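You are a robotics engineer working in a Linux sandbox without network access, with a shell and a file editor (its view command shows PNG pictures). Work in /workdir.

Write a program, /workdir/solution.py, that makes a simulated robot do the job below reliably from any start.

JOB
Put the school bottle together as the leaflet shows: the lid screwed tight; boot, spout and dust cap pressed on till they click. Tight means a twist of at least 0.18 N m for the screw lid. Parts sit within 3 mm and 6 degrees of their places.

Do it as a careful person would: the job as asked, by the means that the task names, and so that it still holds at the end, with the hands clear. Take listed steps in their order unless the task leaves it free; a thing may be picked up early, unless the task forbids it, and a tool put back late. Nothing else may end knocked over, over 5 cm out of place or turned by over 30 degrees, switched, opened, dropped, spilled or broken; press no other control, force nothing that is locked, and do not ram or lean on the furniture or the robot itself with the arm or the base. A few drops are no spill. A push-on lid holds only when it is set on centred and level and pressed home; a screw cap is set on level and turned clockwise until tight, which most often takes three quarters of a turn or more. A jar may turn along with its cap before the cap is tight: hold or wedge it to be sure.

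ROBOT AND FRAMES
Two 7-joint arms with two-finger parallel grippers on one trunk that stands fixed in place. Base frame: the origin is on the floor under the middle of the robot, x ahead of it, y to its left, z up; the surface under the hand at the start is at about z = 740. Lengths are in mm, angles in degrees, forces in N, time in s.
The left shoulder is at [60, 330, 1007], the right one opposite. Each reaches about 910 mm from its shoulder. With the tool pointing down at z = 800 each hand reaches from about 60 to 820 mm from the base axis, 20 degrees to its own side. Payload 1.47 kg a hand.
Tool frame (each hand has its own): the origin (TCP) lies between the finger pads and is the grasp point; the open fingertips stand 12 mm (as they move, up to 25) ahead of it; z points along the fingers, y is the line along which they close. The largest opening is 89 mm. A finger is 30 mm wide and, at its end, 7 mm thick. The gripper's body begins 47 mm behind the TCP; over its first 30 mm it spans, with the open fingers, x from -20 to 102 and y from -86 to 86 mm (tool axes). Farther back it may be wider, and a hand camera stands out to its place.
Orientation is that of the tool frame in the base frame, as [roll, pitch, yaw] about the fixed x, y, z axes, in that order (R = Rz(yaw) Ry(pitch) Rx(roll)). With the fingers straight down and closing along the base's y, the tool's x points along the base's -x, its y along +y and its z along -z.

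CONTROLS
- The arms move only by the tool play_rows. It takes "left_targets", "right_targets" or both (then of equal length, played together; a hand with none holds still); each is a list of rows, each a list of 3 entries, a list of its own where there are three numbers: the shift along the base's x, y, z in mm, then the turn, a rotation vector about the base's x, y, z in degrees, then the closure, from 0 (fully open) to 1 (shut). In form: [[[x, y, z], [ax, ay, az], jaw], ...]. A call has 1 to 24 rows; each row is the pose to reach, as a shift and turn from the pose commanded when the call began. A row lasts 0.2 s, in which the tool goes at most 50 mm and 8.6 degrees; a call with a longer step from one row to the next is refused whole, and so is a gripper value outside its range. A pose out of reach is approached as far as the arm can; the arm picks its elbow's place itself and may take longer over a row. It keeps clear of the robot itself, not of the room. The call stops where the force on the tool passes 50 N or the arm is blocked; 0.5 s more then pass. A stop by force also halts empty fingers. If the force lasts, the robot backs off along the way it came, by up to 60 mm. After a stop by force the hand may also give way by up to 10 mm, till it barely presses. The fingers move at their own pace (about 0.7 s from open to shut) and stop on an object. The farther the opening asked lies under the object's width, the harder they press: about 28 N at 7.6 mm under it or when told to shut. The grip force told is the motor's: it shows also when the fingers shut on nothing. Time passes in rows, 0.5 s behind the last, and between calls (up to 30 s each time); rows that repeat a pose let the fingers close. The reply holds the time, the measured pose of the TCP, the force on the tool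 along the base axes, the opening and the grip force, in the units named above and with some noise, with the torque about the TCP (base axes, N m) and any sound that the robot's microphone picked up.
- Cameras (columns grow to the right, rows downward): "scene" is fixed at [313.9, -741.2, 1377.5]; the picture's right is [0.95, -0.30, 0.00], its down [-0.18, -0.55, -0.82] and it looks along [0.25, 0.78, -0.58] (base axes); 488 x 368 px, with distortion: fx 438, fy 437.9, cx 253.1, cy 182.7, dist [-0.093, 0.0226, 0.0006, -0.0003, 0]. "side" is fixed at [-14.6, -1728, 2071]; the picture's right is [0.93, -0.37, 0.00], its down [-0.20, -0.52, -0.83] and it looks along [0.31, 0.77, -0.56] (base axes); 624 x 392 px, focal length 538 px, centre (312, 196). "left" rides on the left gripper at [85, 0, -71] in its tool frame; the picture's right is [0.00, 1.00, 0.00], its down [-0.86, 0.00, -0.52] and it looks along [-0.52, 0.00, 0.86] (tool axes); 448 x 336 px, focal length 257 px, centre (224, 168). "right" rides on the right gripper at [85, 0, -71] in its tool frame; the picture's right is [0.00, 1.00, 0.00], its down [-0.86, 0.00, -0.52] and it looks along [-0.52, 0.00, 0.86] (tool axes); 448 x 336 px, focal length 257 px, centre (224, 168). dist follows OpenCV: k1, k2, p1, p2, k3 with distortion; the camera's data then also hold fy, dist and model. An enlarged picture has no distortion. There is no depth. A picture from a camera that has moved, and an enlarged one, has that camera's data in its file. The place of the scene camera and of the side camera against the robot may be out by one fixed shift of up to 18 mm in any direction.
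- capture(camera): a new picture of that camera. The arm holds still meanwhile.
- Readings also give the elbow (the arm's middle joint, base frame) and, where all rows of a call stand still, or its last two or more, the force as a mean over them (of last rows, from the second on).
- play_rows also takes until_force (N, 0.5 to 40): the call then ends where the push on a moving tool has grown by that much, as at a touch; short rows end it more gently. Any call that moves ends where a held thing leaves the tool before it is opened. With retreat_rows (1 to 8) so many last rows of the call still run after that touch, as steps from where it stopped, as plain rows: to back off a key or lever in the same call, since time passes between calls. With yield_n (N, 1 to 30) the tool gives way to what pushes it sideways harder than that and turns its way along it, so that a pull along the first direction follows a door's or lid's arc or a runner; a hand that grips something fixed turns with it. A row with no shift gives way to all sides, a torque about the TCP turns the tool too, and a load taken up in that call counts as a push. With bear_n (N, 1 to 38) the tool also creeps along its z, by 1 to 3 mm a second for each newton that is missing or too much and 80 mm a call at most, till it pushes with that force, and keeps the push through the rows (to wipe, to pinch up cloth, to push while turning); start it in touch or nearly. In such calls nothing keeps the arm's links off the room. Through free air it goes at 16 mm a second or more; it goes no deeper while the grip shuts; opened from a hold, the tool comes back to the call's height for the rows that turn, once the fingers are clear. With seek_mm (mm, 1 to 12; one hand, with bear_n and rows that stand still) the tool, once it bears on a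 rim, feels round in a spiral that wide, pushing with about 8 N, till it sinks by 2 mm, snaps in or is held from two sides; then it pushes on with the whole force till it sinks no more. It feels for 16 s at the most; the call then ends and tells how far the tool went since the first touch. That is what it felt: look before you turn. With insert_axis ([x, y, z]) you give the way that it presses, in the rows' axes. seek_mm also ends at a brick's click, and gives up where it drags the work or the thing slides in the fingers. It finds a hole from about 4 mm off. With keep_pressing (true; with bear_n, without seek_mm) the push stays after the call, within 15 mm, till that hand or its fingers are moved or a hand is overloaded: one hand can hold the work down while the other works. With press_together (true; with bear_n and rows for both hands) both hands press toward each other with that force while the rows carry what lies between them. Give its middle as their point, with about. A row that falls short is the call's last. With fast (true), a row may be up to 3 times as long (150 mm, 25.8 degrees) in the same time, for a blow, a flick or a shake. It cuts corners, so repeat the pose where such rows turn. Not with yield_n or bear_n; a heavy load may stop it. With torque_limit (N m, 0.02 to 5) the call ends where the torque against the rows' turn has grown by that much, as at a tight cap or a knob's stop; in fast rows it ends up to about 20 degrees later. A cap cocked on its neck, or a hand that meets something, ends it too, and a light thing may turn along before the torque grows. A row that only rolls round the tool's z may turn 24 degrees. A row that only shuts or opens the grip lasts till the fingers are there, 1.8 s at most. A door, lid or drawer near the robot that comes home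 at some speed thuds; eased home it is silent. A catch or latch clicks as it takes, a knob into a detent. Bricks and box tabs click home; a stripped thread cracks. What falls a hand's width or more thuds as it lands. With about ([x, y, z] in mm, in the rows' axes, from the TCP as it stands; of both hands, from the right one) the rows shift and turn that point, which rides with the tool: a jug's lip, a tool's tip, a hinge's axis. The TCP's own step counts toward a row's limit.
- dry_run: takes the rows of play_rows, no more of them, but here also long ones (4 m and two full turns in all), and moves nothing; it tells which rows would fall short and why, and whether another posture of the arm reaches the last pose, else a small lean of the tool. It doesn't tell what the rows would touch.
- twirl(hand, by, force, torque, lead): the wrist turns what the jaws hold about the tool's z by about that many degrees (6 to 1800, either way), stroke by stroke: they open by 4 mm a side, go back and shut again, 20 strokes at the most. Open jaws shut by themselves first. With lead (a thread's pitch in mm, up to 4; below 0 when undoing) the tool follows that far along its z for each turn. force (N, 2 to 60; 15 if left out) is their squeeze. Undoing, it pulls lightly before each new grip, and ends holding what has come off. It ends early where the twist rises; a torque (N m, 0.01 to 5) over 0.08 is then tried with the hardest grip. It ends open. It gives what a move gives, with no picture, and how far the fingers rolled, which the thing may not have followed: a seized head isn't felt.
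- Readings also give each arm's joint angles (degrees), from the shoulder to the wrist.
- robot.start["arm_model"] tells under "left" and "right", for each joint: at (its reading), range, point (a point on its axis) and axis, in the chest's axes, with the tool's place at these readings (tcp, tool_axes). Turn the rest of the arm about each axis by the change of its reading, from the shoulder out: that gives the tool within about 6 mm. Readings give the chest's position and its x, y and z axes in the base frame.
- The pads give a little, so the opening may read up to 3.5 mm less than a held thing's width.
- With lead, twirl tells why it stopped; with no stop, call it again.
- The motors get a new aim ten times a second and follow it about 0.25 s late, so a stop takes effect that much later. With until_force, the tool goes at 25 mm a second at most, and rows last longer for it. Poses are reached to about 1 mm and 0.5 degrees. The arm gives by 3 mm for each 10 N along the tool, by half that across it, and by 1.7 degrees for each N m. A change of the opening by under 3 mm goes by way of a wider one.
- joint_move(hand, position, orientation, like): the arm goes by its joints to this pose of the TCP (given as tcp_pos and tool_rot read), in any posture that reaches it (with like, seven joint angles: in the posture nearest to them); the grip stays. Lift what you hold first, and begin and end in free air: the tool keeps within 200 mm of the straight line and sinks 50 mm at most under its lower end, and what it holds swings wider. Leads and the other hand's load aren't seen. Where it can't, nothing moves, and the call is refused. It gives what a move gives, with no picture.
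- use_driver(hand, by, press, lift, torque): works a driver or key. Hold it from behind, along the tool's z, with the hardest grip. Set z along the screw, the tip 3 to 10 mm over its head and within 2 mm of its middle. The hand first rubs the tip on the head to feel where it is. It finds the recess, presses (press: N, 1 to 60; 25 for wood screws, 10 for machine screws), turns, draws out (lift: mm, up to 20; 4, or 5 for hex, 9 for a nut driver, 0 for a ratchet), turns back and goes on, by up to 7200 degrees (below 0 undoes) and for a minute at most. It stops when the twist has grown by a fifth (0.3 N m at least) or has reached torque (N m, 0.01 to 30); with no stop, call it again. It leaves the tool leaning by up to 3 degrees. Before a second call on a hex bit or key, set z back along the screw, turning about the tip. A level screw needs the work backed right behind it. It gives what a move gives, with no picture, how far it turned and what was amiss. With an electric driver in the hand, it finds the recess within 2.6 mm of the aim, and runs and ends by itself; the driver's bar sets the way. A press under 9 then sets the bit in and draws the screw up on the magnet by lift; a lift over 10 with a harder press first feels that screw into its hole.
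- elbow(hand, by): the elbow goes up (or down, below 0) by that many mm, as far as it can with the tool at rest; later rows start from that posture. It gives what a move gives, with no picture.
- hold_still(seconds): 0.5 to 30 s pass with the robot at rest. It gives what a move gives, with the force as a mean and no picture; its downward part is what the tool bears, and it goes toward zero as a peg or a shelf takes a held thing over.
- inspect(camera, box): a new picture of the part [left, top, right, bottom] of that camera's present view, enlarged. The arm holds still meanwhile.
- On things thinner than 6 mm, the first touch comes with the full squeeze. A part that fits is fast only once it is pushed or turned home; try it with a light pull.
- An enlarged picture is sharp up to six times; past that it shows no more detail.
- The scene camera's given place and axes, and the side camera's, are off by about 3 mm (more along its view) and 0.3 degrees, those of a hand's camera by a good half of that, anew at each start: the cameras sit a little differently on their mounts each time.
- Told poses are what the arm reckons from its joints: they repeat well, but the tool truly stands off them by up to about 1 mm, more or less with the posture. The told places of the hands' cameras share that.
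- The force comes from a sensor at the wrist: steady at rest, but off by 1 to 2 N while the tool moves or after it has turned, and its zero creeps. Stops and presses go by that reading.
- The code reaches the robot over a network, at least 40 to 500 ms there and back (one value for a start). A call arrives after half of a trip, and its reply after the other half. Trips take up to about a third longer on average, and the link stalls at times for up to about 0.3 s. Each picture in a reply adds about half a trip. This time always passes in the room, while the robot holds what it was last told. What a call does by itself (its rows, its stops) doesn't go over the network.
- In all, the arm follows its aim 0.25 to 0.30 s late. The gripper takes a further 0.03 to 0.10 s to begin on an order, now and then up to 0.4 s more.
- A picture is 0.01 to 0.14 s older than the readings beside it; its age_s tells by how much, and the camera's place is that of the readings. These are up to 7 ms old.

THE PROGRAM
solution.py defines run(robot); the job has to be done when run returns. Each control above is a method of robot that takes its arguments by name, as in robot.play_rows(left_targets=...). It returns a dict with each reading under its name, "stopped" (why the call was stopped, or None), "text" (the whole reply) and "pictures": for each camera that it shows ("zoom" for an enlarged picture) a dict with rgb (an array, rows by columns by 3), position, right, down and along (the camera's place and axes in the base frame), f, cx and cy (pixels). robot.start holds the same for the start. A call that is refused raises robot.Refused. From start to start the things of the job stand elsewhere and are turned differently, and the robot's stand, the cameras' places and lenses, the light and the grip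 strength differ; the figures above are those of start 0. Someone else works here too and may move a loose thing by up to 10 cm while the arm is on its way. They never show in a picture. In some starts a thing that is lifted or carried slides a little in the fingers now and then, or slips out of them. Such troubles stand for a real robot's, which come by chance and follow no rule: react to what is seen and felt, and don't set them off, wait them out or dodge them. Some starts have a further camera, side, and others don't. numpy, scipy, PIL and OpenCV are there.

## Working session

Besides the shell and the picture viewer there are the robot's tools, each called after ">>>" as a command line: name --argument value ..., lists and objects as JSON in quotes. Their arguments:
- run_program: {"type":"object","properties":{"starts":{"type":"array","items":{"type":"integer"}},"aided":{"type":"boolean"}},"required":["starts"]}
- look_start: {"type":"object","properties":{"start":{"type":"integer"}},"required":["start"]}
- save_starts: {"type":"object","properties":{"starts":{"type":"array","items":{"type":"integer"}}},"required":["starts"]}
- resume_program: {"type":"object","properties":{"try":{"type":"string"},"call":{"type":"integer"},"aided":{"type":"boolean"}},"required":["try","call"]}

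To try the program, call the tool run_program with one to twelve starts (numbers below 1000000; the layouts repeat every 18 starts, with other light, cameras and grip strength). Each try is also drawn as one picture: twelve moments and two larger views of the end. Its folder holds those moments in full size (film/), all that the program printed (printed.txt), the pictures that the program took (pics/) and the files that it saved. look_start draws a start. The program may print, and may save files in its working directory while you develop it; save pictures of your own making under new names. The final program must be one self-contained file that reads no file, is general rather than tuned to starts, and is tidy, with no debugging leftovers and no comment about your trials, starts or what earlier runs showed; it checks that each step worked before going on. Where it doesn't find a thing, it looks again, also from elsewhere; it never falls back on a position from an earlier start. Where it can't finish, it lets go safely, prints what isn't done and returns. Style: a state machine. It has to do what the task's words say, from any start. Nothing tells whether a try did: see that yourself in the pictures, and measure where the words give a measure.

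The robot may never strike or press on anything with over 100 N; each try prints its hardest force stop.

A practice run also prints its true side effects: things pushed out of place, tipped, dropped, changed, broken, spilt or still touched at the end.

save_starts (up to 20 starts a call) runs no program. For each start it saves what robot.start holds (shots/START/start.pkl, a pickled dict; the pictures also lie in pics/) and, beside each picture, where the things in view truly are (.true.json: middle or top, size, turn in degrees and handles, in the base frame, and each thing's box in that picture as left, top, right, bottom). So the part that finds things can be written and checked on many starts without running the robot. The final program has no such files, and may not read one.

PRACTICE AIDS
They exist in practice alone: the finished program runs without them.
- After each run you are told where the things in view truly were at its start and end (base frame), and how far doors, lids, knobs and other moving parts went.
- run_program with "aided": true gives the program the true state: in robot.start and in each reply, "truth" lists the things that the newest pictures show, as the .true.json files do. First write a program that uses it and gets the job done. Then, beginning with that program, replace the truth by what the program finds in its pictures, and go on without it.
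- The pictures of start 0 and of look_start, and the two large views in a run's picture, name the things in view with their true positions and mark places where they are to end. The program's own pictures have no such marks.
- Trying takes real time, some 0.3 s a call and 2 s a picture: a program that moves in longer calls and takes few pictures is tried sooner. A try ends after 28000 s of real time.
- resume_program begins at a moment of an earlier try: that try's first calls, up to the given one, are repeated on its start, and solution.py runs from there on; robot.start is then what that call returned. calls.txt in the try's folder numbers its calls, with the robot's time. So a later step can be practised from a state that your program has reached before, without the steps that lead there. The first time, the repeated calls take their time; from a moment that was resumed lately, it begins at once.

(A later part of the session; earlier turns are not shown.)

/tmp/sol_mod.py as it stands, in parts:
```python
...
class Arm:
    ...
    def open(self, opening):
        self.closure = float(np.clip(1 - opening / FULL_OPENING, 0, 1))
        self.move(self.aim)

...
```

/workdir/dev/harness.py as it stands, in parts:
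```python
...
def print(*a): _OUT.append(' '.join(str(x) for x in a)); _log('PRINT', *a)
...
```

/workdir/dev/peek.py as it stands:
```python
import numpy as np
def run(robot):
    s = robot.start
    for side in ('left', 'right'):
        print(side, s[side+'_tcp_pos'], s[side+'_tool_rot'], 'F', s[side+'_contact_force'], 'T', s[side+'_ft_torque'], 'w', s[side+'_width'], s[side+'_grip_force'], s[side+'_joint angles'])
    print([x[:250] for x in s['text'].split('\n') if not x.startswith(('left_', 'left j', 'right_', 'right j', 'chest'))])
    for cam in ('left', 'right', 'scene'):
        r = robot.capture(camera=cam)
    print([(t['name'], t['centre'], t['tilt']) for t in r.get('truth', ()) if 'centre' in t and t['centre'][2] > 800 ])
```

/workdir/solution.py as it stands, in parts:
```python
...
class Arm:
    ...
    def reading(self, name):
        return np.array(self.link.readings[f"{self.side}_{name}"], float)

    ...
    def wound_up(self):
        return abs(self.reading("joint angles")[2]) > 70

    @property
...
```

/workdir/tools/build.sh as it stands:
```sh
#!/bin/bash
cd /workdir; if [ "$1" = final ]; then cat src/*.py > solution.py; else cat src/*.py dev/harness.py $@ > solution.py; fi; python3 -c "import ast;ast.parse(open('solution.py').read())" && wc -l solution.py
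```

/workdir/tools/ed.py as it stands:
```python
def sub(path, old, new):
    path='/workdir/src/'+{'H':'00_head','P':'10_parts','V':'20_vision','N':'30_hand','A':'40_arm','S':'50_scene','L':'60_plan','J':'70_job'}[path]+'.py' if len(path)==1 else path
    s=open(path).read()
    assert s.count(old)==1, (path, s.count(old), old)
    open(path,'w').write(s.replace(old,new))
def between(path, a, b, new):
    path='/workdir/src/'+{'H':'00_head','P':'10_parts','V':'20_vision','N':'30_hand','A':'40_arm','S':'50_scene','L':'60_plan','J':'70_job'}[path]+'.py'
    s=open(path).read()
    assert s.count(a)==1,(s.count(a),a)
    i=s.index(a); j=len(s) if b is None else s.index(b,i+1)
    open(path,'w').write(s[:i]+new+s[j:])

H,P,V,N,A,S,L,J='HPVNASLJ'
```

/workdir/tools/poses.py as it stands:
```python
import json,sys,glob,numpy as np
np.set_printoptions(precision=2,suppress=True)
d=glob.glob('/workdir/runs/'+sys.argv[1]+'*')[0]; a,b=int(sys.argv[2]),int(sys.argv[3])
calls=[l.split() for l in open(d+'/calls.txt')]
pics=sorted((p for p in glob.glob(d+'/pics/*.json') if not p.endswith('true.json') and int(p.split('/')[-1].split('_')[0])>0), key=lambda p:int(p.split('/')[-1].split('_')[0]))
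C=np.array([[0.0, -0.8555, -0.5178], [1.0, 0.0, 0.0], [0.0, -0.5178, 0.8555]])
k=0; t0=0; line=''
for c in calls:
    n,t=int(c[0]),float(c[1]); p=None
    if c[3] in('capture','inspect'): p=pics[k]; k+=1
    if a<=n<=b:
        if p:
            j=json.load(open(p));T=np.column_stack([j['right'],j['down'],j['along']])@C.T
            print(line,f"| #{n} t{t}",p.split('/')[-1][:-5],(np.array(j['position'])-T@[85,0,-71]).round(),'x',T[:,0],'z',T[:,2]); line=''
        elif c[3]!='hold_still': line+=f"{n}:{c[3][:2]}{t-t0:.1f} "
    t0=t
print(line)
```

View /workdir/runs/059_start271/film.png

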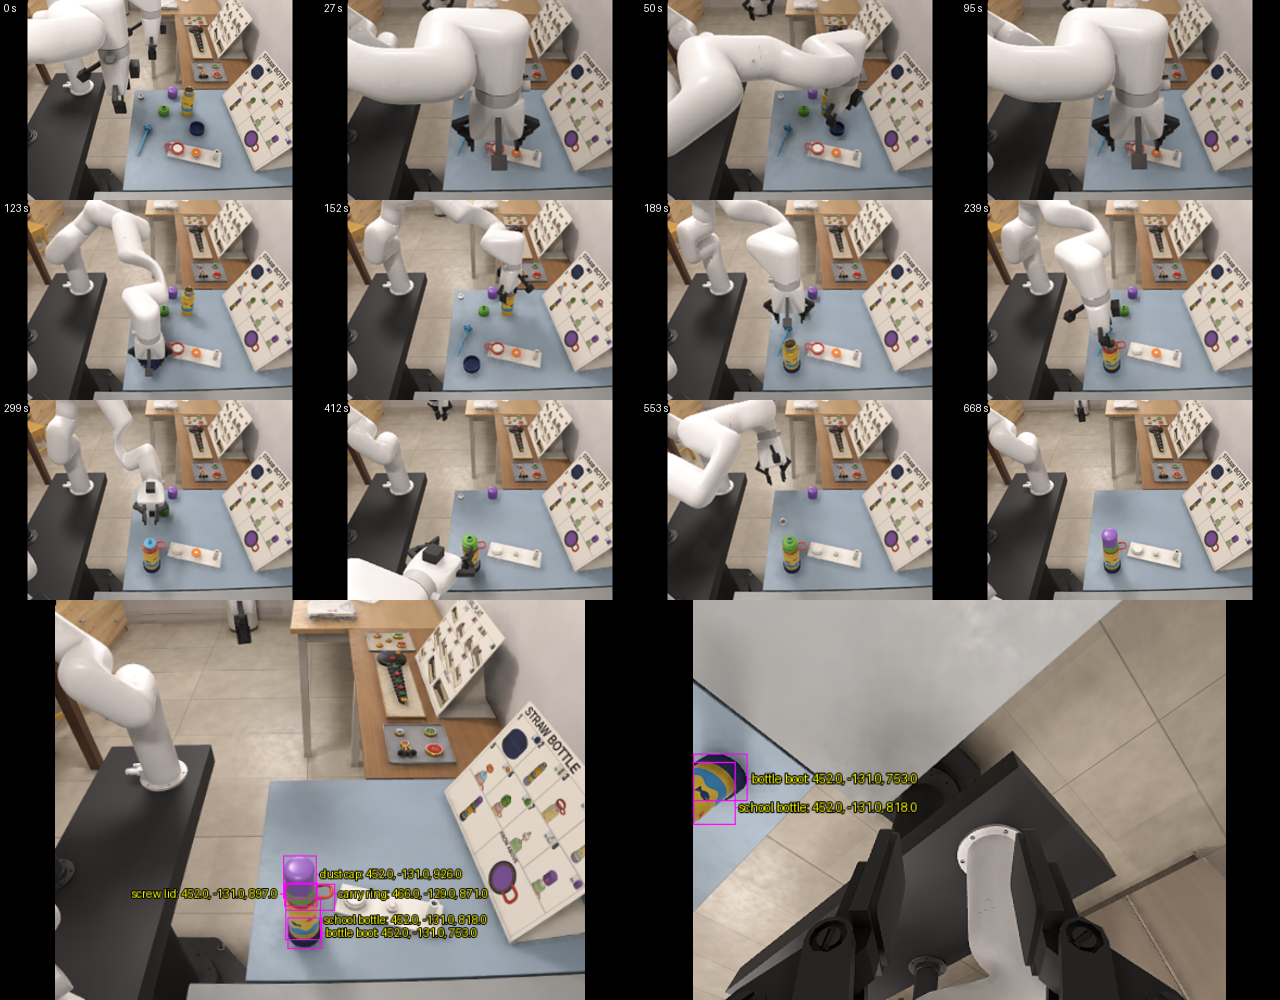

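```bash
cd /workdir; python3 tools/poses.py 059_start269 385 440 | grep -v "^ |" | cut -c1-700; cp dev/peek.py solution.py
```

```text
385:pl1.0 386:pl1.0 387:pl1.0 388:pl1.1 389:pl1.0 390:pl1.8 391:pl4.5 392:pl1.0 393:pl1.4 394:pl1.0 395:pl2.2 396:pl5.8 397:pl5.3 398:pl3.3 399:pl1.2 400:pl1.1 401:pl1.2 402:pl1.0 403:pl1.0 404:pl0.9 405:pl1.0 406:pl2.2 407:pl1.4 408:pl1.0 409:pl1.0 410:pl0.9 411:pl1.0 412:pl1.0 413:pl0.9 414:pl1.0 415:pl1.0 416:pl1.0 417:pl0.9 418:pl1.0 419:pl1.0 420:pl1.0 421:pl2.3 422:pl0.9 423:pl1.0 424:pl1.0 425:pl1.0 426:pl1.0 427:pl0.9 428:pl1.0 429:pl1.0 430:pl1.0 431:pl0.9 432:pl1.0 433:jo4.9 434:pl4.2  | #436 t650.6 484_zoom [542. -48. 973.] x [-0.64  0.77 -0.  ] z [ 0. -0. -1.]
437:pl1.3  | #439 t653.3 487_zoom [ 578. -110.  973.] x [-0.5   0.87 -0.  ] z [ 0. -0. -1.]
440:pl2.6 
```

>>> resume_program --try "059_start271" --call 462 --aided true

```text
start 271: the program ran to its end; ended at 590 s after 3 calls; force stops 0; side effects: sb lid is still touched; sb spout is still touched; picture: runs/060_start271/film.png
truly, at the start (base frame, mm): bottle boot middle [642.0, 37.0, 753.0], turned 27.0 degrees; carry ring middle [538.0, -63.0, 762.0], turned 164.0 degrees; drinking straw middle [414.0, -16.0, 753.0], turned 170.0 degrees; sealing ring middle [624.0, -87.0, 760.0], turned 74.0 degrees; school bottle middle [607.0, 143.0, 813.0], turned 6.0 degrees; screw lid middle [499.0, 142.0, 761.0], turned -14.0 degrees; drinking spout middle [385.0, 245.0, 755.0], turned 141.0 degrees; dust cap middle [545.0, 258.0, 764.0], turned -87.0 degrees; drying stand middle [619.0, -86.0, 770.0], turned -106.0 degrees; plait tassel middle [723.0, 422.0, 754.0], turned -90.0 degrees
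truly, at the end (base frame, mm): bottle boot middle [452.0, -131.0, 753.0], turned -134.0 degrees; carry ring middle [466.0, -129.0, 871.0], turned 9.0 degrees; drinking straw middle [452.0, -131.0, 836.0], turned 34.0 degrees; sealing ring middle [452.0, -131.0, 896.0], turned 22.0 degrees; school bottle middle [452.0, -131.0, 818.0], turned -60.0 degrees; screw lid middle [451.0, -131.0, 897.0], turned 130.0 degrees; drinking spout middle [452.0, -131.0, 925.0], turned -80.0 degrees; dust cap middle [545.0, 258.0, 764.0], turned -87.0 degrees; drying stand middle [619.0, -86.0, 770.0], turned -106.0 degrees
left [299.6, 470.0, 1080.3] [179.9, 0.1, 130.4] F [0.3, 0.5, 0.3] T [-0.07, 0.04, 0.0] w 88.9 0.1 [-52.5, -41.1, 14.7, 132.0, 9.6, 88.1, 88.7]
right [451.6, -150.4, 922.7] [-29.5, 89.8, 60.5] F [-1.4, -0.9, 26.1] T [0.46, 0.3, 0.08] w 28.1 27.2 [-12.0, 19.6, 1.4, 134.7, 80.2, 94.5, 25.2]
['clock: 589.4', 'heard: snap']
[('carry ring', [466.0, -129.0, 871.0], 0), ('drinking straw', [452.0, -131.0, 836.0], 0), ('sealing ring', [452.0, -131.0, 896.0], 0), ('school bottle', [452.0, -131.0, 818.0], 0), ('screw lid', [451.0, -131.0, 897.0], 0), ('drinking spout', [452.0, -131.0, 925.0], 1)]
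```

```bash
cd /workdir; cp dev/final_v6.py solution.py; cmp solution.py runs/059_start271/solution.py && echo same
```

```text
same
```

```bash
cd /workdir; cp dev/peek.py solution.py
```

```text
(no output)
```

>>> resume_program --try "059_start269" --call 403 --aided true

```text
start 269: the program ran to its end; ended at 610 s after 3 calls; force stops 0; side effects: none; picture: runs/061_start269/film.png
truly, at the start (base frame, mm): bottle boot middle [617.0, -61.0, 753.0], turned 3.0 degrees; carry ring middle [489.0, -160.0, 762.0], turned -180.0 degrees; drinking straw middle [485.0, -268.0, 753.0], turned 117.0 degrees; sealing ring middle [578.0, -160.0, 760.0], turned 90.0 degrees; school bottle middle [683.0, 84.0, 813.0], turned -14.0 degrees; screw lid middle [446.0, 32.0, 761.0], turned -40.0 degrees; drinking spout middle [391.0, 173.0, 755.0], turned -26.0 degrees; dust cap middle [539.0, 97.0, 764.0], turned 74.0 degrees; drying stand middle [573.0, -160.0, 770.0], turned -90.0 degrees
truly, at the end (base frame, mm): bottle boot middle [540.0, -49.0, 753.0], turned -2.0 degrees; carry ring middle [554.0, -50.0, 871.0], turned -3.0 degrees; drinking straw middle [540.0, -49.0, 837.0], turned 9.0 degrees; sealing ring middle [540.0, -49.0, 896.0], turned -99.0 degrees; school bottle middle [540.0, -49.0, 818.0], turned 131.0 degrees; screw lid middle [540.0, -49.0, 897.0], turned -27.0 degrees; drinking spout middle [391.0, 173.0, 755.0], turned -26.0 degrees; dust cap middle [539.0, 97.0, 764.0], turned 74.0 degrees; drying stand middle [573.0, -160.0, 770.0], turned -90.0 degrees; bottle leaflet middle [863.0, 0.0, 873.0], turned -86.0 degrees
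left [301.3, 469.4, 1079.7] [179.8, -0.1, -52.5] F [0.2, -0.2, -0.1] T [0.03, 0.03, 0.0] w 68.8 0.0 [-25.6, -38.9, -3.0, 132.0, -1.7, 87.1, -80.4]
right [534.1, -50.2, 971.6] [-177.3, -1.7, -26.5] F [-0.6, 0.5, -0.3] T [-0.1, -0.08, 0.01] w 88.4 0.0 [22.8, 61.9, 45.4, 26.4, 140.1, -95.3, -112.2]
['clock: 608.8']
[('carry ring', [554.0, -50.0, 871.0], 0), ('drinking straw', [540.0, -49.0, 837.0], 0), ('sealing ring', [540.0, -49.0, 896.0], 0), ('school bottle', [540.0, -49.0, 818.0], 0), ('screw lid', [540.0, -49.0, 897.0], 0), ('bottle leaflet', [863.0, 0.0, 873.0], 0)]
```

```bash
cd /workdir; cp dev/final_v6.py solution.py; cmp solution.py runs/059_start271/solution.py && echo same; sed -n 376,400p runs/059_start269/calls.txt | tr '\n' ';'
```

```text
same
376 521.2 s play_rows;377 525.1 s play_rows;378 526.1 s play_rows;379 527.4 s hold_still;380 527.6 s inspect;381 528.8 s play_rows;382 531.5 s play_rows;383 570.0 s twirl;384 571.9 s play_rows;385 572.9 s play_rows;386 573.9 s play_rows;387 574.9 s play_rows;388 576.0 s play_rows;389 577.0 s play_rows;390 578.8 s play_rows;391 583.3 s play_rows;392 584.3 s play_rows;393 585.7 s play_rows;394 586.7 s play_rows;395 588.9 s play_rows;396 594.7 s play_rows;397 600.0 s play_rows;398 603.3 s play_rows;399 604.5 s play_rows;400 605.6 s play_rows;
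```

```bash
cd /workdir; python3 - <<'E'
import glob,re,collections
C=collections.defaultdict(set);n=0
for f in sorted(glob.glob('/workdir/runs/0[2-5]*/log.txt')):
    st='';n+=1
    for l in open(f):
        if l[:1].isupper() and not l.startswith('PRINT'): st=' '.join(l.split()[:-3])
        m=re.search(r' q \[(.*?)\]',l)
        if m:
            q=[int(x) for x in m[1].split(',')]
            if q[5]<0: C[st].add(f.split('/')[-2].replace('start',''))
print(n)
for k,v in C.items(): print(k,len(v),sorted(v)[:12])
E
```

```text
127
STEADY lid 1 ['027_11']
RECOVER lid 1 ['027_11']
SURVEY bottle 1 ['049_202']
```

```bash
cd /workdir/tools; cat > e.py <<'E'
from ed import *
sub(A,'''        return abs(self.reading("joint angles")[2]) > 70
''','''        """Whether the upper arm has rolled far round or the wrist has flipped over."""
        angles = self.reading("joint angles")
        return abs(angles[2]) > 70 or angles[5] < 0
''')
E
python3 e.py; cd ..; tools/build.sh final; python3 tools/lint.py; awk 'length>120' solution.py; cp solution.py dev/final_v7.py; diff dev/final_v6.py solution.py; grep -n -i "truth\|pickle\|trial\|debug\|imwrite\|[^.a-z_ ]open(\|with open" solution.py
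```

```text
1914 solution.py
never loaded: ['_', '__getitem__', '__init__']
triple blanks 0
[(1335, '    def run(self):'), (1913, 'def run(robot):'), (1914, '    Job(robot).run()')]
768c768,770
<         return abs(self.reading("joint angles")[2]) > 70
---
>         """Whether the upper arm has rolled far round or the wrist has flipped over."""
>         angles = self.reading("joint angles")
>         return abs(angles[2]) > 70 or angles[5] < 0
```

>>> run_program --starts '[272,273,274,275,276,277,278,279,280,281,282,283]'

```text
start 272: the program ran to its end; ended at 706 s after 458 calls; force stops 0; side effects: none; picture: runs/062_start272/film.png
truly, at the start (base frame, mm): bottle boot middle [490.0, 66.0, 753.0], turned -67.0 degrees; carry ring middle [400.0, -262.0, 762.0], turned 169.0 degrees; drinking straw middle [706.0, 0.0, 753.0], turned 22.0 degrees; sealing ring middle [487.0, -280.0, 760.0], turned 79.0 degrees; school bottle middle [444.0, -108.0, 813.0], turned 134.0 degrees; screw lid middle [600.0, 28.0, 761.0], turned 132.0 degrees; drinking spout middle [743.0, 108.0, 755.0], turned 179.0 degrees; dust cap middle [612.0, -113.0, 764.0], turned -155.0 degrees; drying stand middle [483.0, -279.0, 770.0], turned -101.0 degrees
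truly, at the end (base frame, mm): bottle boot middle [493.0, 68.0, 753.0], turned -65.0 degrees; carry ring middle [480.0, 67.0, 871.0], turned -176.0 degrees; drinking straw middle [493.0, 68.0, 837.0], turned -154.0 degrees; sealing ring middle [493.0, 68.0, 896.0], turned -171.0 degrees; school bottle middle [493.0, 68.0, 818.0], turned -91.0 degrees; screw lid middle [493.0, 68.0, 897.0], turned 75.0 degrees; drinking spout middle [493.0, 68.0, 924.0], turned 80.0 degrees; dust cap middle [493.0, 68.0, 926.0], turned -5.0 degrees; drying stand middle [483.0, -279.0, 770.0], turned -101.0 degrees
The lid bears 0.45 N m.
The bottle is put together.

start 273: the program ran to its end; ended at 568 s after 463 calls; force stops 0; side effects: none; picture: runs/062_start273/film.png
truly, at the start (base frame, mm): bottle boot middle [488.0, 103.0, 753.0], turned -91.0 degrees; carry ring middle [489.0, -260.0, 762.0], turned -180.0 degrees; drinking straw middle [481.0, -351.0, 753.0], turned -81.0 degrees; sealing ring middle [578.0, -260.0, 760.0], turned 90.0 degrees; school bottle middle [606.0, -63.0, 813.0], turned 45.0 degrees; screw lid middle [585.0, 34.0, 761.0], turned 174.0 degrees; drinking spout middle [470.0, -110.0, 755.0], turned 7.0 degrees; dust cap middle [555.0, -148.0, 764.0], turned 178.0 degrees; drying stand middle [573.0, -260.0, 770.0], turned -90.0 degrees; plait tassel middle [723.0, 272.0, 754.0], turned -90.0 degrees; moon ornament middle [716.0, 350.0, 750.0], turned -90.0 degrees; jewellery tray middle [763.0, 305.0, 745.0], turned -90.0 degrees
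truly, at the end (base frame, mm): bottle boot middle [489.0, 101.0, 753.0], turned -101.0 degrees; carry ring middle [474.0, 103.0, 871.0], turned 170.0 degrees; drinking straw middle [488.0, 101.0, 837.0], turned 144.0 degrees; sealing ring middle [488.0, 101.0, 896.0], turned -172.0 degrees; school bottle middle [489.0, 101.0, 818.0], turned -146.0 degrees; screw lid middle [489.0, 101.0, 897.0], turned 6.0 degrees; drinking spout middle [489.0, 101.0, 924.0], turned -133.0 degrees; dust cap middle [489.0, 101.0, 926.0], turned -142.0 degrees
The lid bears 0.36 N m.
The bottle is put together.

start 274: the program ran to its end; ended at 916 s after 615 calls; force stops 0; side effects: none; picture: runs/062_start274/film.png
truly, at the start (base frame, mm): bottle boot middle [472.0, -43.0, 753.0], turned 139.0 degrees; carry ring middle [407.0, -211.0, 762.0], turned -171.0 degrees; drinking straw middle [696.0, -98.0, 753.0], turned 158.0 degrees; sealing ring middle [495.0, -197.0, 760.0], turned 99.0 degrees; school bottle middle [752.0, -250.0, 813.0], turned -86.0 degrees; screw lid middle [638.0, 123.0, 761.0], turned -106.0 degrees; drinking spout middle [605.0, 8.0, 755.0], turned -143.0 degrees; dust cap middle [572.0, -66.0, 764.0], turned 174.0 degrees; drying stand middle [490.0, -197.0, 770.0], turned -81.0 degrees
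truly, at the end (base frame, mm): bottle boot middle [473.0, -43.0, 753.0], turned 137.0 degrees; carry ring middle [459.0, -42.0, 871.0], turned 178.0 degrees; drinking straw middle [473.0, -44.0, 837.0], turned 156.0 degrees; sealing ring middle [474.0, -44.0, 896.0], turned 149.0 degrees; school bottle middle [473.0, -43.0, 818.0], turned 44.0 degrees; screw lid middle [473.0, -43.0, 897.0], turned -170.0 degrees; drinking spout middle [566.0, -28.0, 751.0], turned 111.0 degrees; dust cap middle [573.0, -67.0, 764.0], turned 175.0 degrees
The lid bears 0.39 N m.
CARRY: stopped in row 17 (right hand): the held thing left the tool
GRASP: the spout is not seen where it was
GRASP: the spout is not seen where it was
GRASP: the spout is not seen where it was
GRASP: the spout is not seen where it was
GRASP: the spout is not seen where it was
GRASP: the spout is not seen where it was
GRASP: the spout is not seen where it was
Not done: spout, dust cap.

start 275: the program ran to its end; ended at 675 s after 493 calls; force stops 0; side effects: none; picture: runs/062_start275/film.png
truly, at the start (base frame, mm): bottle boot middle [346.0, -198.0, 753.0], turned 107.0 degrees; carry ring middle [452.0, -179.0, 762.0], turned -180.0 degrees; drinking straw middle [339.0, -46.0, 751.0], turned 62.0 degrees; sealing ring middle [541.0, -178.0, 760.0], turned 90.0 degrees; school bottle middle [567.0, 171.0, 813.0], turned 177.0 degrees; screw lid middle [338.0, 63.0, 761.0], turned -39.0 degrees; drinking spout middle [587.0, -41.0, 755.0], turned -49.0 degrees; dust cap middle [413.0, 176.0, 764.0], turned -66.0 degrees; drying stand middle [536.0, -178.0, 770.0], turned -90.0 degrees; bottle leaflet middle [823.0, -12.0, 873.0], turned -87.0 degrees; plait tassel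 middle [673.0, 372.0, 754.0], turned -90.0 degrees; large head jewel middle [753.0, 365.0, 750.0], turned -90.0 degrees
truly, at the end (base frame, mm): bottle boot middle [490.0, 50.0, 753.0], turned 166.0 degrees; carry ring middle [503.0, 49.0, 871.0], turned -1.0 degrees; drinking straw middle [490.0, 50.0, 837.0], turned -35.0 degrees; sealing ring middle [491.0, 50.0, 896.0], turned -180.0 degrees; school bottle middle [490.0, 50.0, 818.0], turned -54.0 degrees; screw lid middle [490.0, 50.0, 897.0], turned 90.0 degrees; drinking spout middle [490.0, 50.0, 924.0], turned 81.0 degrees; dust cap middle [490.0, 50.0, 926.0], turned 144.0 degrees
The lid bears 0.35 N m.
The bottle is put together.

start 276: the program ran to its end; ended at 806 s after 488 calls; force stops 0; side effects: none; picture: runs/062_start276/film.png
truly, at the start (base frame, mm): bottle boot middle [439.0, 237.0, 753.0], turned 26.0 degrees; carry ring middle [450.0, -145.0, 762.0], turned -175.0 degrees; drinking straw middle [634.0, -118.0, 753.0], turned -130.0 degrees; sealing ring middle [539.0, -136.0, 760.0], turned 95.0 degrees; school bottle middle [433.0, 4.0, 813.0], turned 104.0 degrees; screw lid middle [718.0, 15.0, 761.0], turned 169.0 degrees; drinking spout middle [617.0, 116.0, 755.0], turned 74.0 degrees; dust cap middle [554.0, 87.0, 764.0], turned 176.0 degrees; drying stand middle [534.0, -137.0, 770.0], turned -85.0 degrees; plait tassel middle [723.0, 422.0, 754.0], turned -90.0 degrees; moon ornament middle [716.0, 500.0, 750.0], turned -90.0 degrees
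truly, at the end (base frame, mm): bottle boot middle [444.0, 142.0, 753.0], turned 43.0 degrees; carry ring middle [430.0, 143.0, 871.0], turned 177.0 degrees; drinking straw middle [443.0, 142.0, 837.0], turned -33.0 degrees; sealing ring middle [443.0, 142.0, 896.0], turned -147.0 degrees; school bottle middle [444.0, 142.0, 818.0], turned -168.0 degrees; screw lid middle [444.0, 142.0, 897.0], turned -135.0 degrees; drinking spout middle [444.0, 142.0, 924.0], turned -85.0 degrees; dust cap middle [444.0, 142.0, 926.0], turned 176.0 degrees; heat knob middle [538.0, -660.0, 749.0], turned -40.0 degrees
The lid bears 0.33 N m.
The bottle is put together.

start 277: the program ran to its end; ended at 742 s after 507 calls; force stops 0; side effects: none; picture: runs/062_start277/film.png
truly, at the start (base frame, mm): bottle boot middle [491.0, 42.0, 753.0], turned 83.0 degrees; carry ring middle [435.0, -106.0, 762.0], turned 174.0 degrees; drinking straw middle [608.0, 34.0, 753.0], turned -144.0 degrees; sealing ring middle [523.0, -116.0, 760.0], turned 84.0 degrees; school bottle middle [670.0, 237.0, 813.0], turned 154.0 degrees; screw lid middle [682.0, -73.0, 761.0], turned -71.0 degrees; drinking spout middle [531.0, 197.0, 755.0], turned 2.0 degrees; dust cap middle [361.0, 51.0, 764.0], turned -52.0 degrees; drying stand middle [518.0, -115.0, 770.0], turned -96.0 degrees; plait tassel middle [673.0, 422.0, 754.0], turned -90.0 degrees; moon ornament middle [666.0, 500.0, 750.0], turned -90.0 degrees; jewellery tray middle [713.0, 455.0, 745.0], turned -90.0 degrees; large head jewel middle [753.0, 415.0, 750.0], turned -90.0 degrees
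truly, at the end (base frame, mm): bottle boot middle [406.0, 169.0, 753.0], turned -107.0 degrees; carry ring middle [420.0, 169.0, 873.0], turned 1.0 degrees; drinking straw middle [572.0, 160.0, 753.0], turned 74.0 degrees; sealing ring middle [523.0, -116.0, 760.0], turned 84.0 degrees; school bottle middle [406.0, 169.0, 818.0], turned -96.0 degrees; screw lid middle [682.0, -73.0, 761.0], turned -71.0 degrees; drinking spout middle [526.0, 226.0, 755.0], turned -22.0 degrees; dust cap middle [361.0, 51.0, 764.0], turned -52.0 degrees; heat knob middle [488.0, -660.0, 749.0], turned -40.0 degrees
APPROACH: the straw is not seen where it was
GRASP: something keeps the right hand off its aim
GRASP: something keeps the right hand off its aim
GRASP: something keeps the right hand off its aim
GRASP: something keeps the right hand off its aim
GRASP: something keeps the right hand off its aim
GRASP: something keeps the right hand off its aim
GRASP: something keeps the right hand off its aim
Not done: straw, sealing ring, lid, spout, dust cap.

start 278: the program ran to its end; ended at 781 s after 458 calls; force stops 0; side effects: none; picture: runs/062_start278/film.png
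truly, at the start (base frame, mm): bottle boot middle [478.0, 146.0, 753.0], turned -139.0 degrees; carry ring middle [474.0, -141.0, 762.0], turned -166.0 degrees; drinking straw middle [628.0, -153.0, 763.0], turned 50.0 degrees; sealing ring middle [560.0, -119.0, 760.0], turned 105.0 degrees; school bottle middle [494.0, -4.0, 813.0], turned -87.0 degrees; screw lid middle [586.0, 87.0, 761.0], turned 155.0 degrees; drinking spout middle [360.0, 3.0, 755.0], turned -51.0 degrees; dust cap middle [671.0, 53.0, 764.0], turned 119.0 degrees; drying stand middle [555.0, -120.0, 770.0], turned -76.0 degrees
truly, at the end (base frame, mm): bottle boot middle [482.0, 145.0, 753.0], turned -134.0 degrees; carry ring middle [469.0, 142.0, 871.0], turned -171.0 degrees; drinking straw middle [483.0, 145.0, 837.0], turned 170.0 degrees; sealing ring middle [483.0, 145.0, 896.0], turned -156.0 degrees; school bottle middle [482.0, 145.0, 818.0], turned 47.0 degrees; screw lid middle [482.0, 145.0, 897.0], turned 100.0 degrees; drinking spout middle [482.0, 145.0, 924.0], turned 29.0 degrees; dust cap middle [482.0, 145.0, 926.0], turned -171.0 degrees; heat knob middle [488.0, -660.0, 749.0], turned -40.0 degrees
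The lid bears 0.30 N m.
The bottle is put together.

start 279: the program ran to its end; ended at 771 s after 484 calls; force stops 0; side effects: none; picture: runs/062_start279/film.png
truly, at the start (base frame, mm): bottle boot middle [626.0, -70.0, 753.0], turned 135.0 degrees; carry ring middle [486.0, -201.0, 762.0], turned 180.0 degrees; drinking straw middle [419.0, -270.0, 753.0], turned 65.0 degrees; sealing ring middle [575.0, -201.0, 760.0], turned 90.0 degrees; school bottle middle [513.0, -94.0, 813.0], turned -152.0 degrees; screw lid middle [430.0, -40.0, 761.0], turned -2.0 degrees; drinking spout middle [480.0, 50.0, 755.0], turned -135.0 degrees; dust cap middle [483.0, 128.0, 764.0], turned -43.0 degrees; drying stand middle [570.0, -201.0, 770.0], turned -90.0 degrees; plait tassel middle [673.0, 322.0, 754.0], turned -90.0 degrees; moon ornament middle [666.0, 400.0, 750.0], turned -90.0 degrees; jewellery tray middle [713.0, 355.0, 745.0], turned -90.0 degrees; large head jewel middle [753.0, 315.0, 750.0], turned -90.0 degrees
truly, at the end (base frame, mm): bottle boot middle [590.0, -2.0, 753.0], turned -107.0 degrees; carry ring middle [577.0, 1.0, 871.0], turned 165.0 degrees; drinking straw middle [590.0, -2.0, 836.0], turned 135.0 degrees; sealing ring middle [590.0, -2.0, 896.0], turned 160.0 degrees; school bottle middle [590.0, -2.0, 818.0], turned 126.0 degrees; screw lid middle [590.0, -2.0, 897.0], turned 135.0 degrees; drinking spout middle [590.0, -2.0, 924.0], turned -91.0 degrees; dust cap middle [590.0, -2.0, 926.0], turned -74.0 degrees
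The lid bears 0.36 N m.
The bottle is put together.

start 280: the program ran to its end; ended at 682 s after 491 calls; force stops 0; side effects: none; picture: runs/062_start280/film.png
truly, at the start (base frame, mm): bottle boot middle [551.0, 87.0, 753.0], turned 147.0 degrees; carry ring middle [423.0, -40.0, 762.0], turned -175.0 degrees; drinking straw middle [689.0, -118.0, 753.0], turned 41.0 degrees; sealing ring middle [512.0, -32.0, 760.0], turned 95.0 degrees; school bottle middle [693.0, 69.0, 813.0], turned 131.0 degrees; screw lid middle [707.0, 202.0, 761.0], turned -133.0 degrees; drinking spout middle [496.0, 163.0, 755.0], turned 81.0 degrees; dust cap middle [408.0, 93.0, 764.0], turned 32.0 degrees; drying stand middle [507.0, -33.0, 770.0], turned -85.0 degrees; clear cover middle [688.0, -535.0, 793.0], turned -90.0 degrees
truly, at the end (base frame, mm): bottle boot middle [552.0, 88.0, 753.0], turned 142.0 degrees; carry ring middle [538.0, 88.0, 871.0], turned 178.0 degrees; drinking straw middle [552.0, 87.0, 837.0], turned 127.0 degrees; sealing ring middle [553.0, 88.0, 896.0], turned 158.0 degrees; school bottle middle [552.0, 88.0, 818.0], turned 124.0 degrees; screw lid middle [552.0, 88.0, 897.0], turned -152.0 degrees; drinking spout middle [552.0, 88.0, 924.0], turned -108.0 degrees; dust cap middle [552.0, 88.0, 926.0], turned 162.0 degrees; heat knob middle [538.0, -610.0, 749.0], turned -40.0 degrees
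The lid bears 0.47 N m.
APPROACH: the dust cap is not seen where it was
The bottle is put together.

start 281: the program ran to its end; ended at 669 s after 485 calls; force stops 0; side effects: none; picture: runs/062_start281/film.png
truly, at the start (base frame, mm): bottle boot middle [522.0, 64.0, 753.0], turned 153.0 degrees; carry ring middle [507.0, -174.0, 762.0], turned 172.0 degrees; drinking straw middle [394.0, -126.0, 753.0], turned 16.0 degrees; sealing ring middle [595.0, -186.0, 760.0], turned 82.0 degrees; school bottle middle [643.0, -45.0, 813.0], turned 102.0 degrees; screw lid middle [431.0, 48.0, 761.0], turned -16.0 degrees; drinking spout middle [470.0, 191.0, 755.0], turned -177.0 degrees; dust cap middle [615.0, 156.0, 764.0], turned 10.0 degrees; drying stand middle [590.0, -185.0, 770.0], turned -98.0 degrees
truly, at the end (base frame, mm): bottle boot middle [511.0, -50.0, 753.0], turned 93.0 degrees; carry ring middle [498.0, -48.0, 871.0], turned 170.0 degrees; drinking straw middle [511.0, -50.0, 837.0], turned 138.0 degrees; sealing ring middle [511.0, -50.0, 896.0], turned 179.0 degrees; school bottle middle [511.0, -50.0, 818.0], turned 68.0 degrees; screw lid middle [511.0, -50.0, 897.0], turned -8.0 degrees; drinking spout middle [511.0, -50.0, 924.0], turned 144.0 degrees; dust cap middle [511.0, -50.0, 926.0], turned -130.0 degrees
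The lid bears 0.27 N m.
The bottle is put together.

start 282: the program ran to its end; ended at 704 s after 496 calls; force stops 0; side effects: none; picture: runs/062_start282/film.png
truly, at the start (base frame, mm): bottle boot middle [550.0, 201.0, 753.0], turned 167.0 degrees; carry ring middle [426.0, -136.0, 762.0], turned -158.0 degrees; drinking straw middle [724.0, 42.0, 753.0], turned 0.0 degrees; sealing ring middle [509.0, -102.0, 760.0], turned 112.0 degrees; school bottle middle [557.0, 30.0, 813.0], turned -100.0 degrees; screw lid middle [422.0, 178.0, 761.0], turned -180.0 degrees; drinking spout middle [461.0, 94.0, 755.0], turned 29.0 degrees; dust cap middle [684.0, 184.0, 764.0], turned 104.0 degrees; drying stand middle [504.0, -104.0, 770.0], turned -68.0 degrees
truly, at the end (base frame, mm): bottle boot middle [418.0, -9.0, 753.0], turned 31.0 degrees; carry ring middle [405.0, -6.0, 871.0], turned 168.0 degrees; drinking straw middle [418.0, -9.0, 837.0], turned 31.0 degrees; sealing ring middle [419.0, -9.0, 896.0], turned -151.0 degrees; school bottle middle [418.0, -9.0, 818.0], turned -115.0 degrees; screw lid middle [418.0, -9.0, 897.0], turned -55.0 degrees; drinking spout middle [418.0, -9.0, 924.0], turned -91.0 degrees; dust cap middle [418.0, -9.0, 926.0], turned -65.0 degrees
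The lid bears 0.33 N m.
The bottle is put together.

start 283: the program ran to its end; ended at 813 s after 494 calls; force stops 0; side effects: none; picture: runs/062_start283/film.png
truly, at the start (base frame, mm): bottle boot middle [623.0, -68.0, 753.0], turned 98.0 degrees; carry ring middle [476.0, -222.0, 762.0], turned -166.0 degrees; drinking straw middle [385.0, -111.0, 753.0], turned -51.0 degrees; sealing ring middle [563.0, -200.0, 760.0], turned 104.0 degrees; school bottle middle [582.0, 47.0, 813.0], turned 84.0 degrees; screw lid middle [441.0, 39.0, 761.0], turned -161.0 degrees; drinking spout middle [362.0, 138.0, 755.0], turned 121.0 degrees; dust cap middle [337.0, 28.0, 764.0], turned 110.0 degrees; drying stand middle [558.0, -202.0, 770.0], turned -76.0 degrees; plait tassel middle [673.0, 322.0, 754.0], turned -90.0 degrees
truly, at the end (base frame, mm): bottle boot middle [510.0, -68.0, 753.0], turned -148.0 degrees; carry ring middle [524.0, -69.0, 871.0], turned -2.0 degrees; drinking straw middle [510.0, -68.0, 837.0], turned -66.0 degrees; sealing ring middle [510.0, -67.0, 896.0], turned -93.0 degrees; school bottle middle [510.0, -68.0, 818.0], turned -13.0 degrees; screw lid middle [510.0, -68.0, 897.0], turned -169.0 degrees; drinking spout middle [510.0, -68.0, 924.0], turned 101.0 degrees; dust cap middle [510.0, -68.0, 926.0], turned 50.0 degrees
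The lid bears 0.30 N m.
The bottle is put together.
```

```bash
cd /workdir; ls; ls runs | tail -15; wc -l src/*.py; cmp solution.py dev/final_v7.py && echo same
```

```text
dev
pics
runs
shots
solution.py
src
start0
tools
view
059_start271
060_start271
061_start269
062_start272
062_start273
062_start274
062_start275
062_start276
062_start277
062_start278
062_start279
062_start280
062_start281
062_start282
062_start283
  106 src/00_head.py
  135 src/10_parts.py
  343 src/20_vision.py
  116 src/30_hand.py
  240 src/40_arm.py
  146 src/50_scene.py
  194 src/60_plan.py
  634 src/70_job.py
 1914 total
same
```

```bash
cd /workdir; cat src/60_plan.py
```

```text
# ---------------------------------------------------------------- choosing poses

@dataclass(frozen=True)
class Choice:
    cost: float
    arm: Arm
    tool: Tool


def best_of(choices, what):
    best = min(choices, key=lambda choice: choice.cost)
    if best.cost >= IMPOSSIBLE:
        raise NoRoom(f"no hand finds room or reach {what}")
    return best


def total_cost(choices):
    return sum(choice.cost for choice in choices)


def cheapest(scene, arm, tools, costs, opening, obstacles, standoff=0.0, twist=None):
    """Of some poses, the one that best joins its own cost, an easy posture and room on the way in."""
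    wanted = arm.twist if twist is None else twist
    costs = costs + strain(arm.shoulder, tools) + 0.2 * strain(arm.shoulder, tools.backed(standoff))
    costs = costs + np.abs(posture(arm.shoulder, tools)[2] - wanted) * (0.002 if twist is None else 0.1)
    order, best = np.argsort(costs), Choice(IMPOSSIBLE, arm, tools[0])
    for batch in np.array_split(order, len(order) // 12 + 1):
        if costs[batch[0]] >= best.cost:
            break
        gap = np.min([scene.clearance(tools[batch].backed(back), hand_boxes(opening), obstacles)
                      for back in np.arange(0, standoff + 1, 35)], axis=0)
        total = costs[batch] + 2 * shortfall(gap, 28, 3)
        if total.min() < best.cost:
            best = Choice(total.min(), arm, tools[batch[np.argmin(total)]])
    return best


YAWS = turned(np.outer(np.arange(0, 360, 10), UP))
NEW_GRIP_COST = 40.0  # of putting a part down and taking it anew


def grips_around(pose, width, low, pitch):
    """Tool poses all round a part's axis, with the fingers closing across it and reaching down to a height on it."""
    spokes = circles([(1, 0)], Pose(np.zeros(3), pose.axis), 36)[0]
    sin, cos = np.sin(np.radians(pitch)), np.cos(np.radians(pitch))
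    x, z = cos * spokes - sin * pose.axis, -cos * pose.axis - sin * spokes
    between_pads = pose.point(low + 10 * max(cos, 0) + 15 * abs(sin))
    return Tool(between_pads - (fingertip(width) - 10) * z, np.stack([x, np.cross(z, x), z], axis=-1))


def kept_off_table(tools, most, *openings):
    """The poses, raised by up to that much where the fingertips would reach below the table."""
    tips = tools.outward(np.reshape([corners(hand_boxes(opening)[:2]) for opening in openings], (-1, 3)))
    return tools.shifted(np.outer(np.clip(TABLE_Z - tips[..., 2].min(axis=1), 0, most), UP))


def placings(shape, in_hand, pose):
    """Tool poses that have the held part at a pose, turned all round the vertical through its middle."""
    tool, middle = Tool(np.zeros(3), TOOL_DOWN).holding(in_hand, pose), pose.point(shape.middle)
    return Tool(middle + YAWS @ (tool.position - middle), YAWS @ tool.rotation)


def choose_placing(scene, arm, step, in_hand, start):
    """How to hold the part on its seat; the camera had best be on the side away from where it starts."""
    tools = placings(step.part, in_hand, scene.seated(step.seat))
    costs = strain(arm.shoulder, tools.shifted(UP * (scene.stack_top + 20 - TABLE_Z - step.seat)))
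    costs = costs + 0.5 * (1 - tools.x @ unit(rejected(scene.site - start, UP)))
    costs = costs + 2 * (1 + arm.sign * tools.z[:, 1]) * length(tools.z[:, :2])  # a level hand comes from its own side
    if in_hand.loop is not None:
        costs = costs + np.abs(tools.rotation @ in_hand.loop)[:, 1]  # and must not meet the loop there
    return cheapest(scene, arm, tools, costs, step.opening, scene.obstacles(step.part, *scene.fitted))


def choose_resting(scene, arm, spot):
    """How to put the held part down on a spot: upright if the hand can, else on its side."""
    part, choices = arm.held, []
    for (tilt, _), sign in itertools.product(part.rests, (-1, 1)):
        tools = placings(part, arm.in_hand, part.resting(spot, turned([0, sign * tilt, 0]) @ UP))
        tools = kept_off_table(tools, 10, arm.opening)
        choices.append(cheapest(scene, arm, tools, tilt / 3, STEP_OF[part].opening, scene.obstacles(), STANDOFF))
    return best_of(choices, f"to put the {part.name} down")


def choose_grip(scene, arms, step, *ignored):
    """The hand and grip that do best at picking the part up and at setting it on; the first hand is preferred."""
    pose, choices = scene.loose[step.part], [Choice(IMPOSSIBLE, None, None)]
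    obstacles = scene.obstacles(step.part, *ignored)
    if pose.loop is not None:
        obstacles = np.vstack([obstacles, clouds(step.part, pose)[-1]])
    shallower = min(0.4 * (step.part.height - step.grip_low), 5)
    for higher, pitch, arm in itertools.product((0, shallower), step.pitches, arms):
        cost = 8 * np.log1p(((pitch - step.pitches[0]) / (40 if step.part is STRAW else 20)) ** 2)
        cost += 0.7 * arms.index(arm) + 25 * (higher > 0)
        if cost < min(choice.cost for choice in choices):
            tools = grips_around(pose, step.width, step.grip_low + higher, pitch)
            tools = kept_off_table(tools, 4, step.width, step.opening)
            costs = cost + 8 * tools.rotation[:, 2, 1] ** 2  # the fingers had best close along a level line
            grip = cheapest(scene, arm, tools, costs, step.opening, obstacles, STANDOFF)
            placing = choose_placing(scene, arm, step, grip.tool.relative(pose), pose.foot)
            choices.append(replace(grip, cost=grip.cost + min(placing.cost, NEW_GRIP_COST)))
    return best_of(choices, f"for the {step.part.name}")


def choose_errand(scene, arms, step):
    """What to lay aside so that a hand gets at a hemmed-in part: that part itself, or one that is in the way."""
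    def can_grip(*arguments):
        with suppress(NoRoom):
            return choose_grip(scene, arms, *arguments)

    if step.part not in scene.loose or can_grip(step):
        return None
    for makeshift in MAKESHIFTS:
        if makeshift.part is step.part and can_grip(makeshift):
            return makeshift
    point = scene.loose[step.part].point(step.grip_low)
    movable = sorted((shape for shape in scene.loose if shape is not step.part and can_grip(STEP_OF[shape])),
                     key=lambda shape: length(surface(shape, scene.loose[shape]) - point).min())
    return next((STEP_OF[shape] for count, shape in enumerate(movable, 1) if can_grip(step, *movable[:count])), None)


def side_grips(scene):
    """Grips on the standing bottle, with the camera below, that leave its top free."""
    return [grips_around(scene.fitted[BOTTLE], STEP_OF[BOTTLE].width, low, pitch)
            for pitch, low in ((65, 60), (65, 68), (70, 72))]


def off_own_side(arm, tools):
    return angle_between(rejected(tools.z, UP), bearing(-70 * arm.sign))


def choose_turning(scene, arm):
    step = STEP_OF[LID]
    tools = grips_around(scene.fitted[LID], step.width, step.grip_low, 0)
    return cheapest(scene, arm, tools, 0.0, step.opening, scene.obstacles(*scene.fitted), twist=60)


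def choose_hold(scene, arms):
    """The hand and grip that steady the bottle while the other hand turns the lid."""
    choices = []
    for (arm, other), tools in itertools.product(itertools.permutations(arms), side_grips(scene)):
        costs = shortfall(-off_own_side(arm, tools), -15, -62) + choose_turning(scene, other).cost
        choices.append(cheapest(scene, arm, tools, costs, FULL_OPENING, scene.obstacles(BOTTLE), 1.5 * STANDOFF))
    return best_of(choices, "to steady the bottle")


def choose_slide(scene, arms, shift):
    """The hand and grip that move the whole stack by a level shift."""
    others = scene.obstacles(*scene.fitted)
    passed = np.vstack([scene.obstacles(BOTTLE)] + [others - share * shift for share in (0.33, 0.67, 1)])
    choices = []
    for arm, tools in itertools.product(arms, side_grips(scene)):
        costs = off_own_side(arm, tools) / 30 + strain(arm.shoulder, tools.shifted(shift))
        choices.append(cheapest(scene, arm, tools, costs, FULL_OPENING, passed, 1.5 * STANDOFF))
    return best_of(choices, "to move the bottle")


def reach_at(arm, spots):
    """What the arm has to spare with its tool upright over a whole stack on these spots."""
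    return posture(arm.shoulder, Tool(spots + 260 * UP, TOOL_DOWN))[0]


def choose_vantage(scene, arm, point, distance, aside, twist=None):
    """A pose from which the camera has the point that far ahead of the TCP and aside toward itself, or farther."""
    leans, yaws, extras = np.mgrid[0:31:10, :len(YAWS), 0:151:30].reshape(3, -1)
    outward = bearing(heading(point - arm.shoulder))
    rotations = turned(np.outer(leans, np.cross(outward, UP))) @ YAWS[yaws] @ TOOL_DOWN
    tools = Tool(point - aside * rotations[..., 0], rotations).backed((distance + extras)[:, None])
    costs = (leans / 10) ** 2 + extras / 30
    return cheapest(scene, arm, tools, costs, arm.opening, scene.obstacles(), twist=twist)


def choose_site(scene, arms, part):
    """Where to stand a part: well inside the table, in reach of both hands, and leaving them room at the others."""
    spots = MAP[24:80:2, 56:130:2].reshape(-1, 3)
    costs = np.full(len(spots), 3.0)
    if part in scene.loose and scene.loose[part].tilt < 2:
        spots, costs = np.vstack([spots, at_height(scene.loose[part].foot, TABLE_Z)]), np.append(costs, 0)
    footprint = part.span if part is STRAW else 35
    margins = scene.table_margin(spots) - footprint
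    costs += shortfall(margins, 85, 3) + 9 * IMPOSSIBLE * (margins < 0) + (spots[:, 1] / 200) ** 2
    costs += sum(shortfall(reach_at(arm, spots), 70, 12) for arm in arms)
    obstacles = KDTree(scene.obstacles(part, *(scene.fitted if part is BOOT else ()))[:, :2])
    gaps = obstacles.query(spots[:, :2])[0] - footprint
    costs += shortfall(gaps, 35, 5) + 9 * IMPOSSIBLE * (gaps < 0)
    for shape, pose in {**scene.loose, **dict(list(scene.fitted.items())[:1])}.items():
        if shape is not part:
            room = 150 if shape is STRAW else 130
            costs += shortfall(length(spots[:, :2] - pose.point(STEP_OF[shape].grip_low)[:2]), room, room - 42)
    if part in scene.fitted:  # the stack goes there just above the table, so the way has to be free
        gaps = obstacles.query(np.linspace(scene.site, spots, 16)[..., :2])[0]
        costs += length(spots - scene.site) / 60 + 9 * IMPOSSIBLE * np.any(gaps < np.minimum(gaps[0], 42), axis=0)
    return spots[np.argmin(costs)]
```

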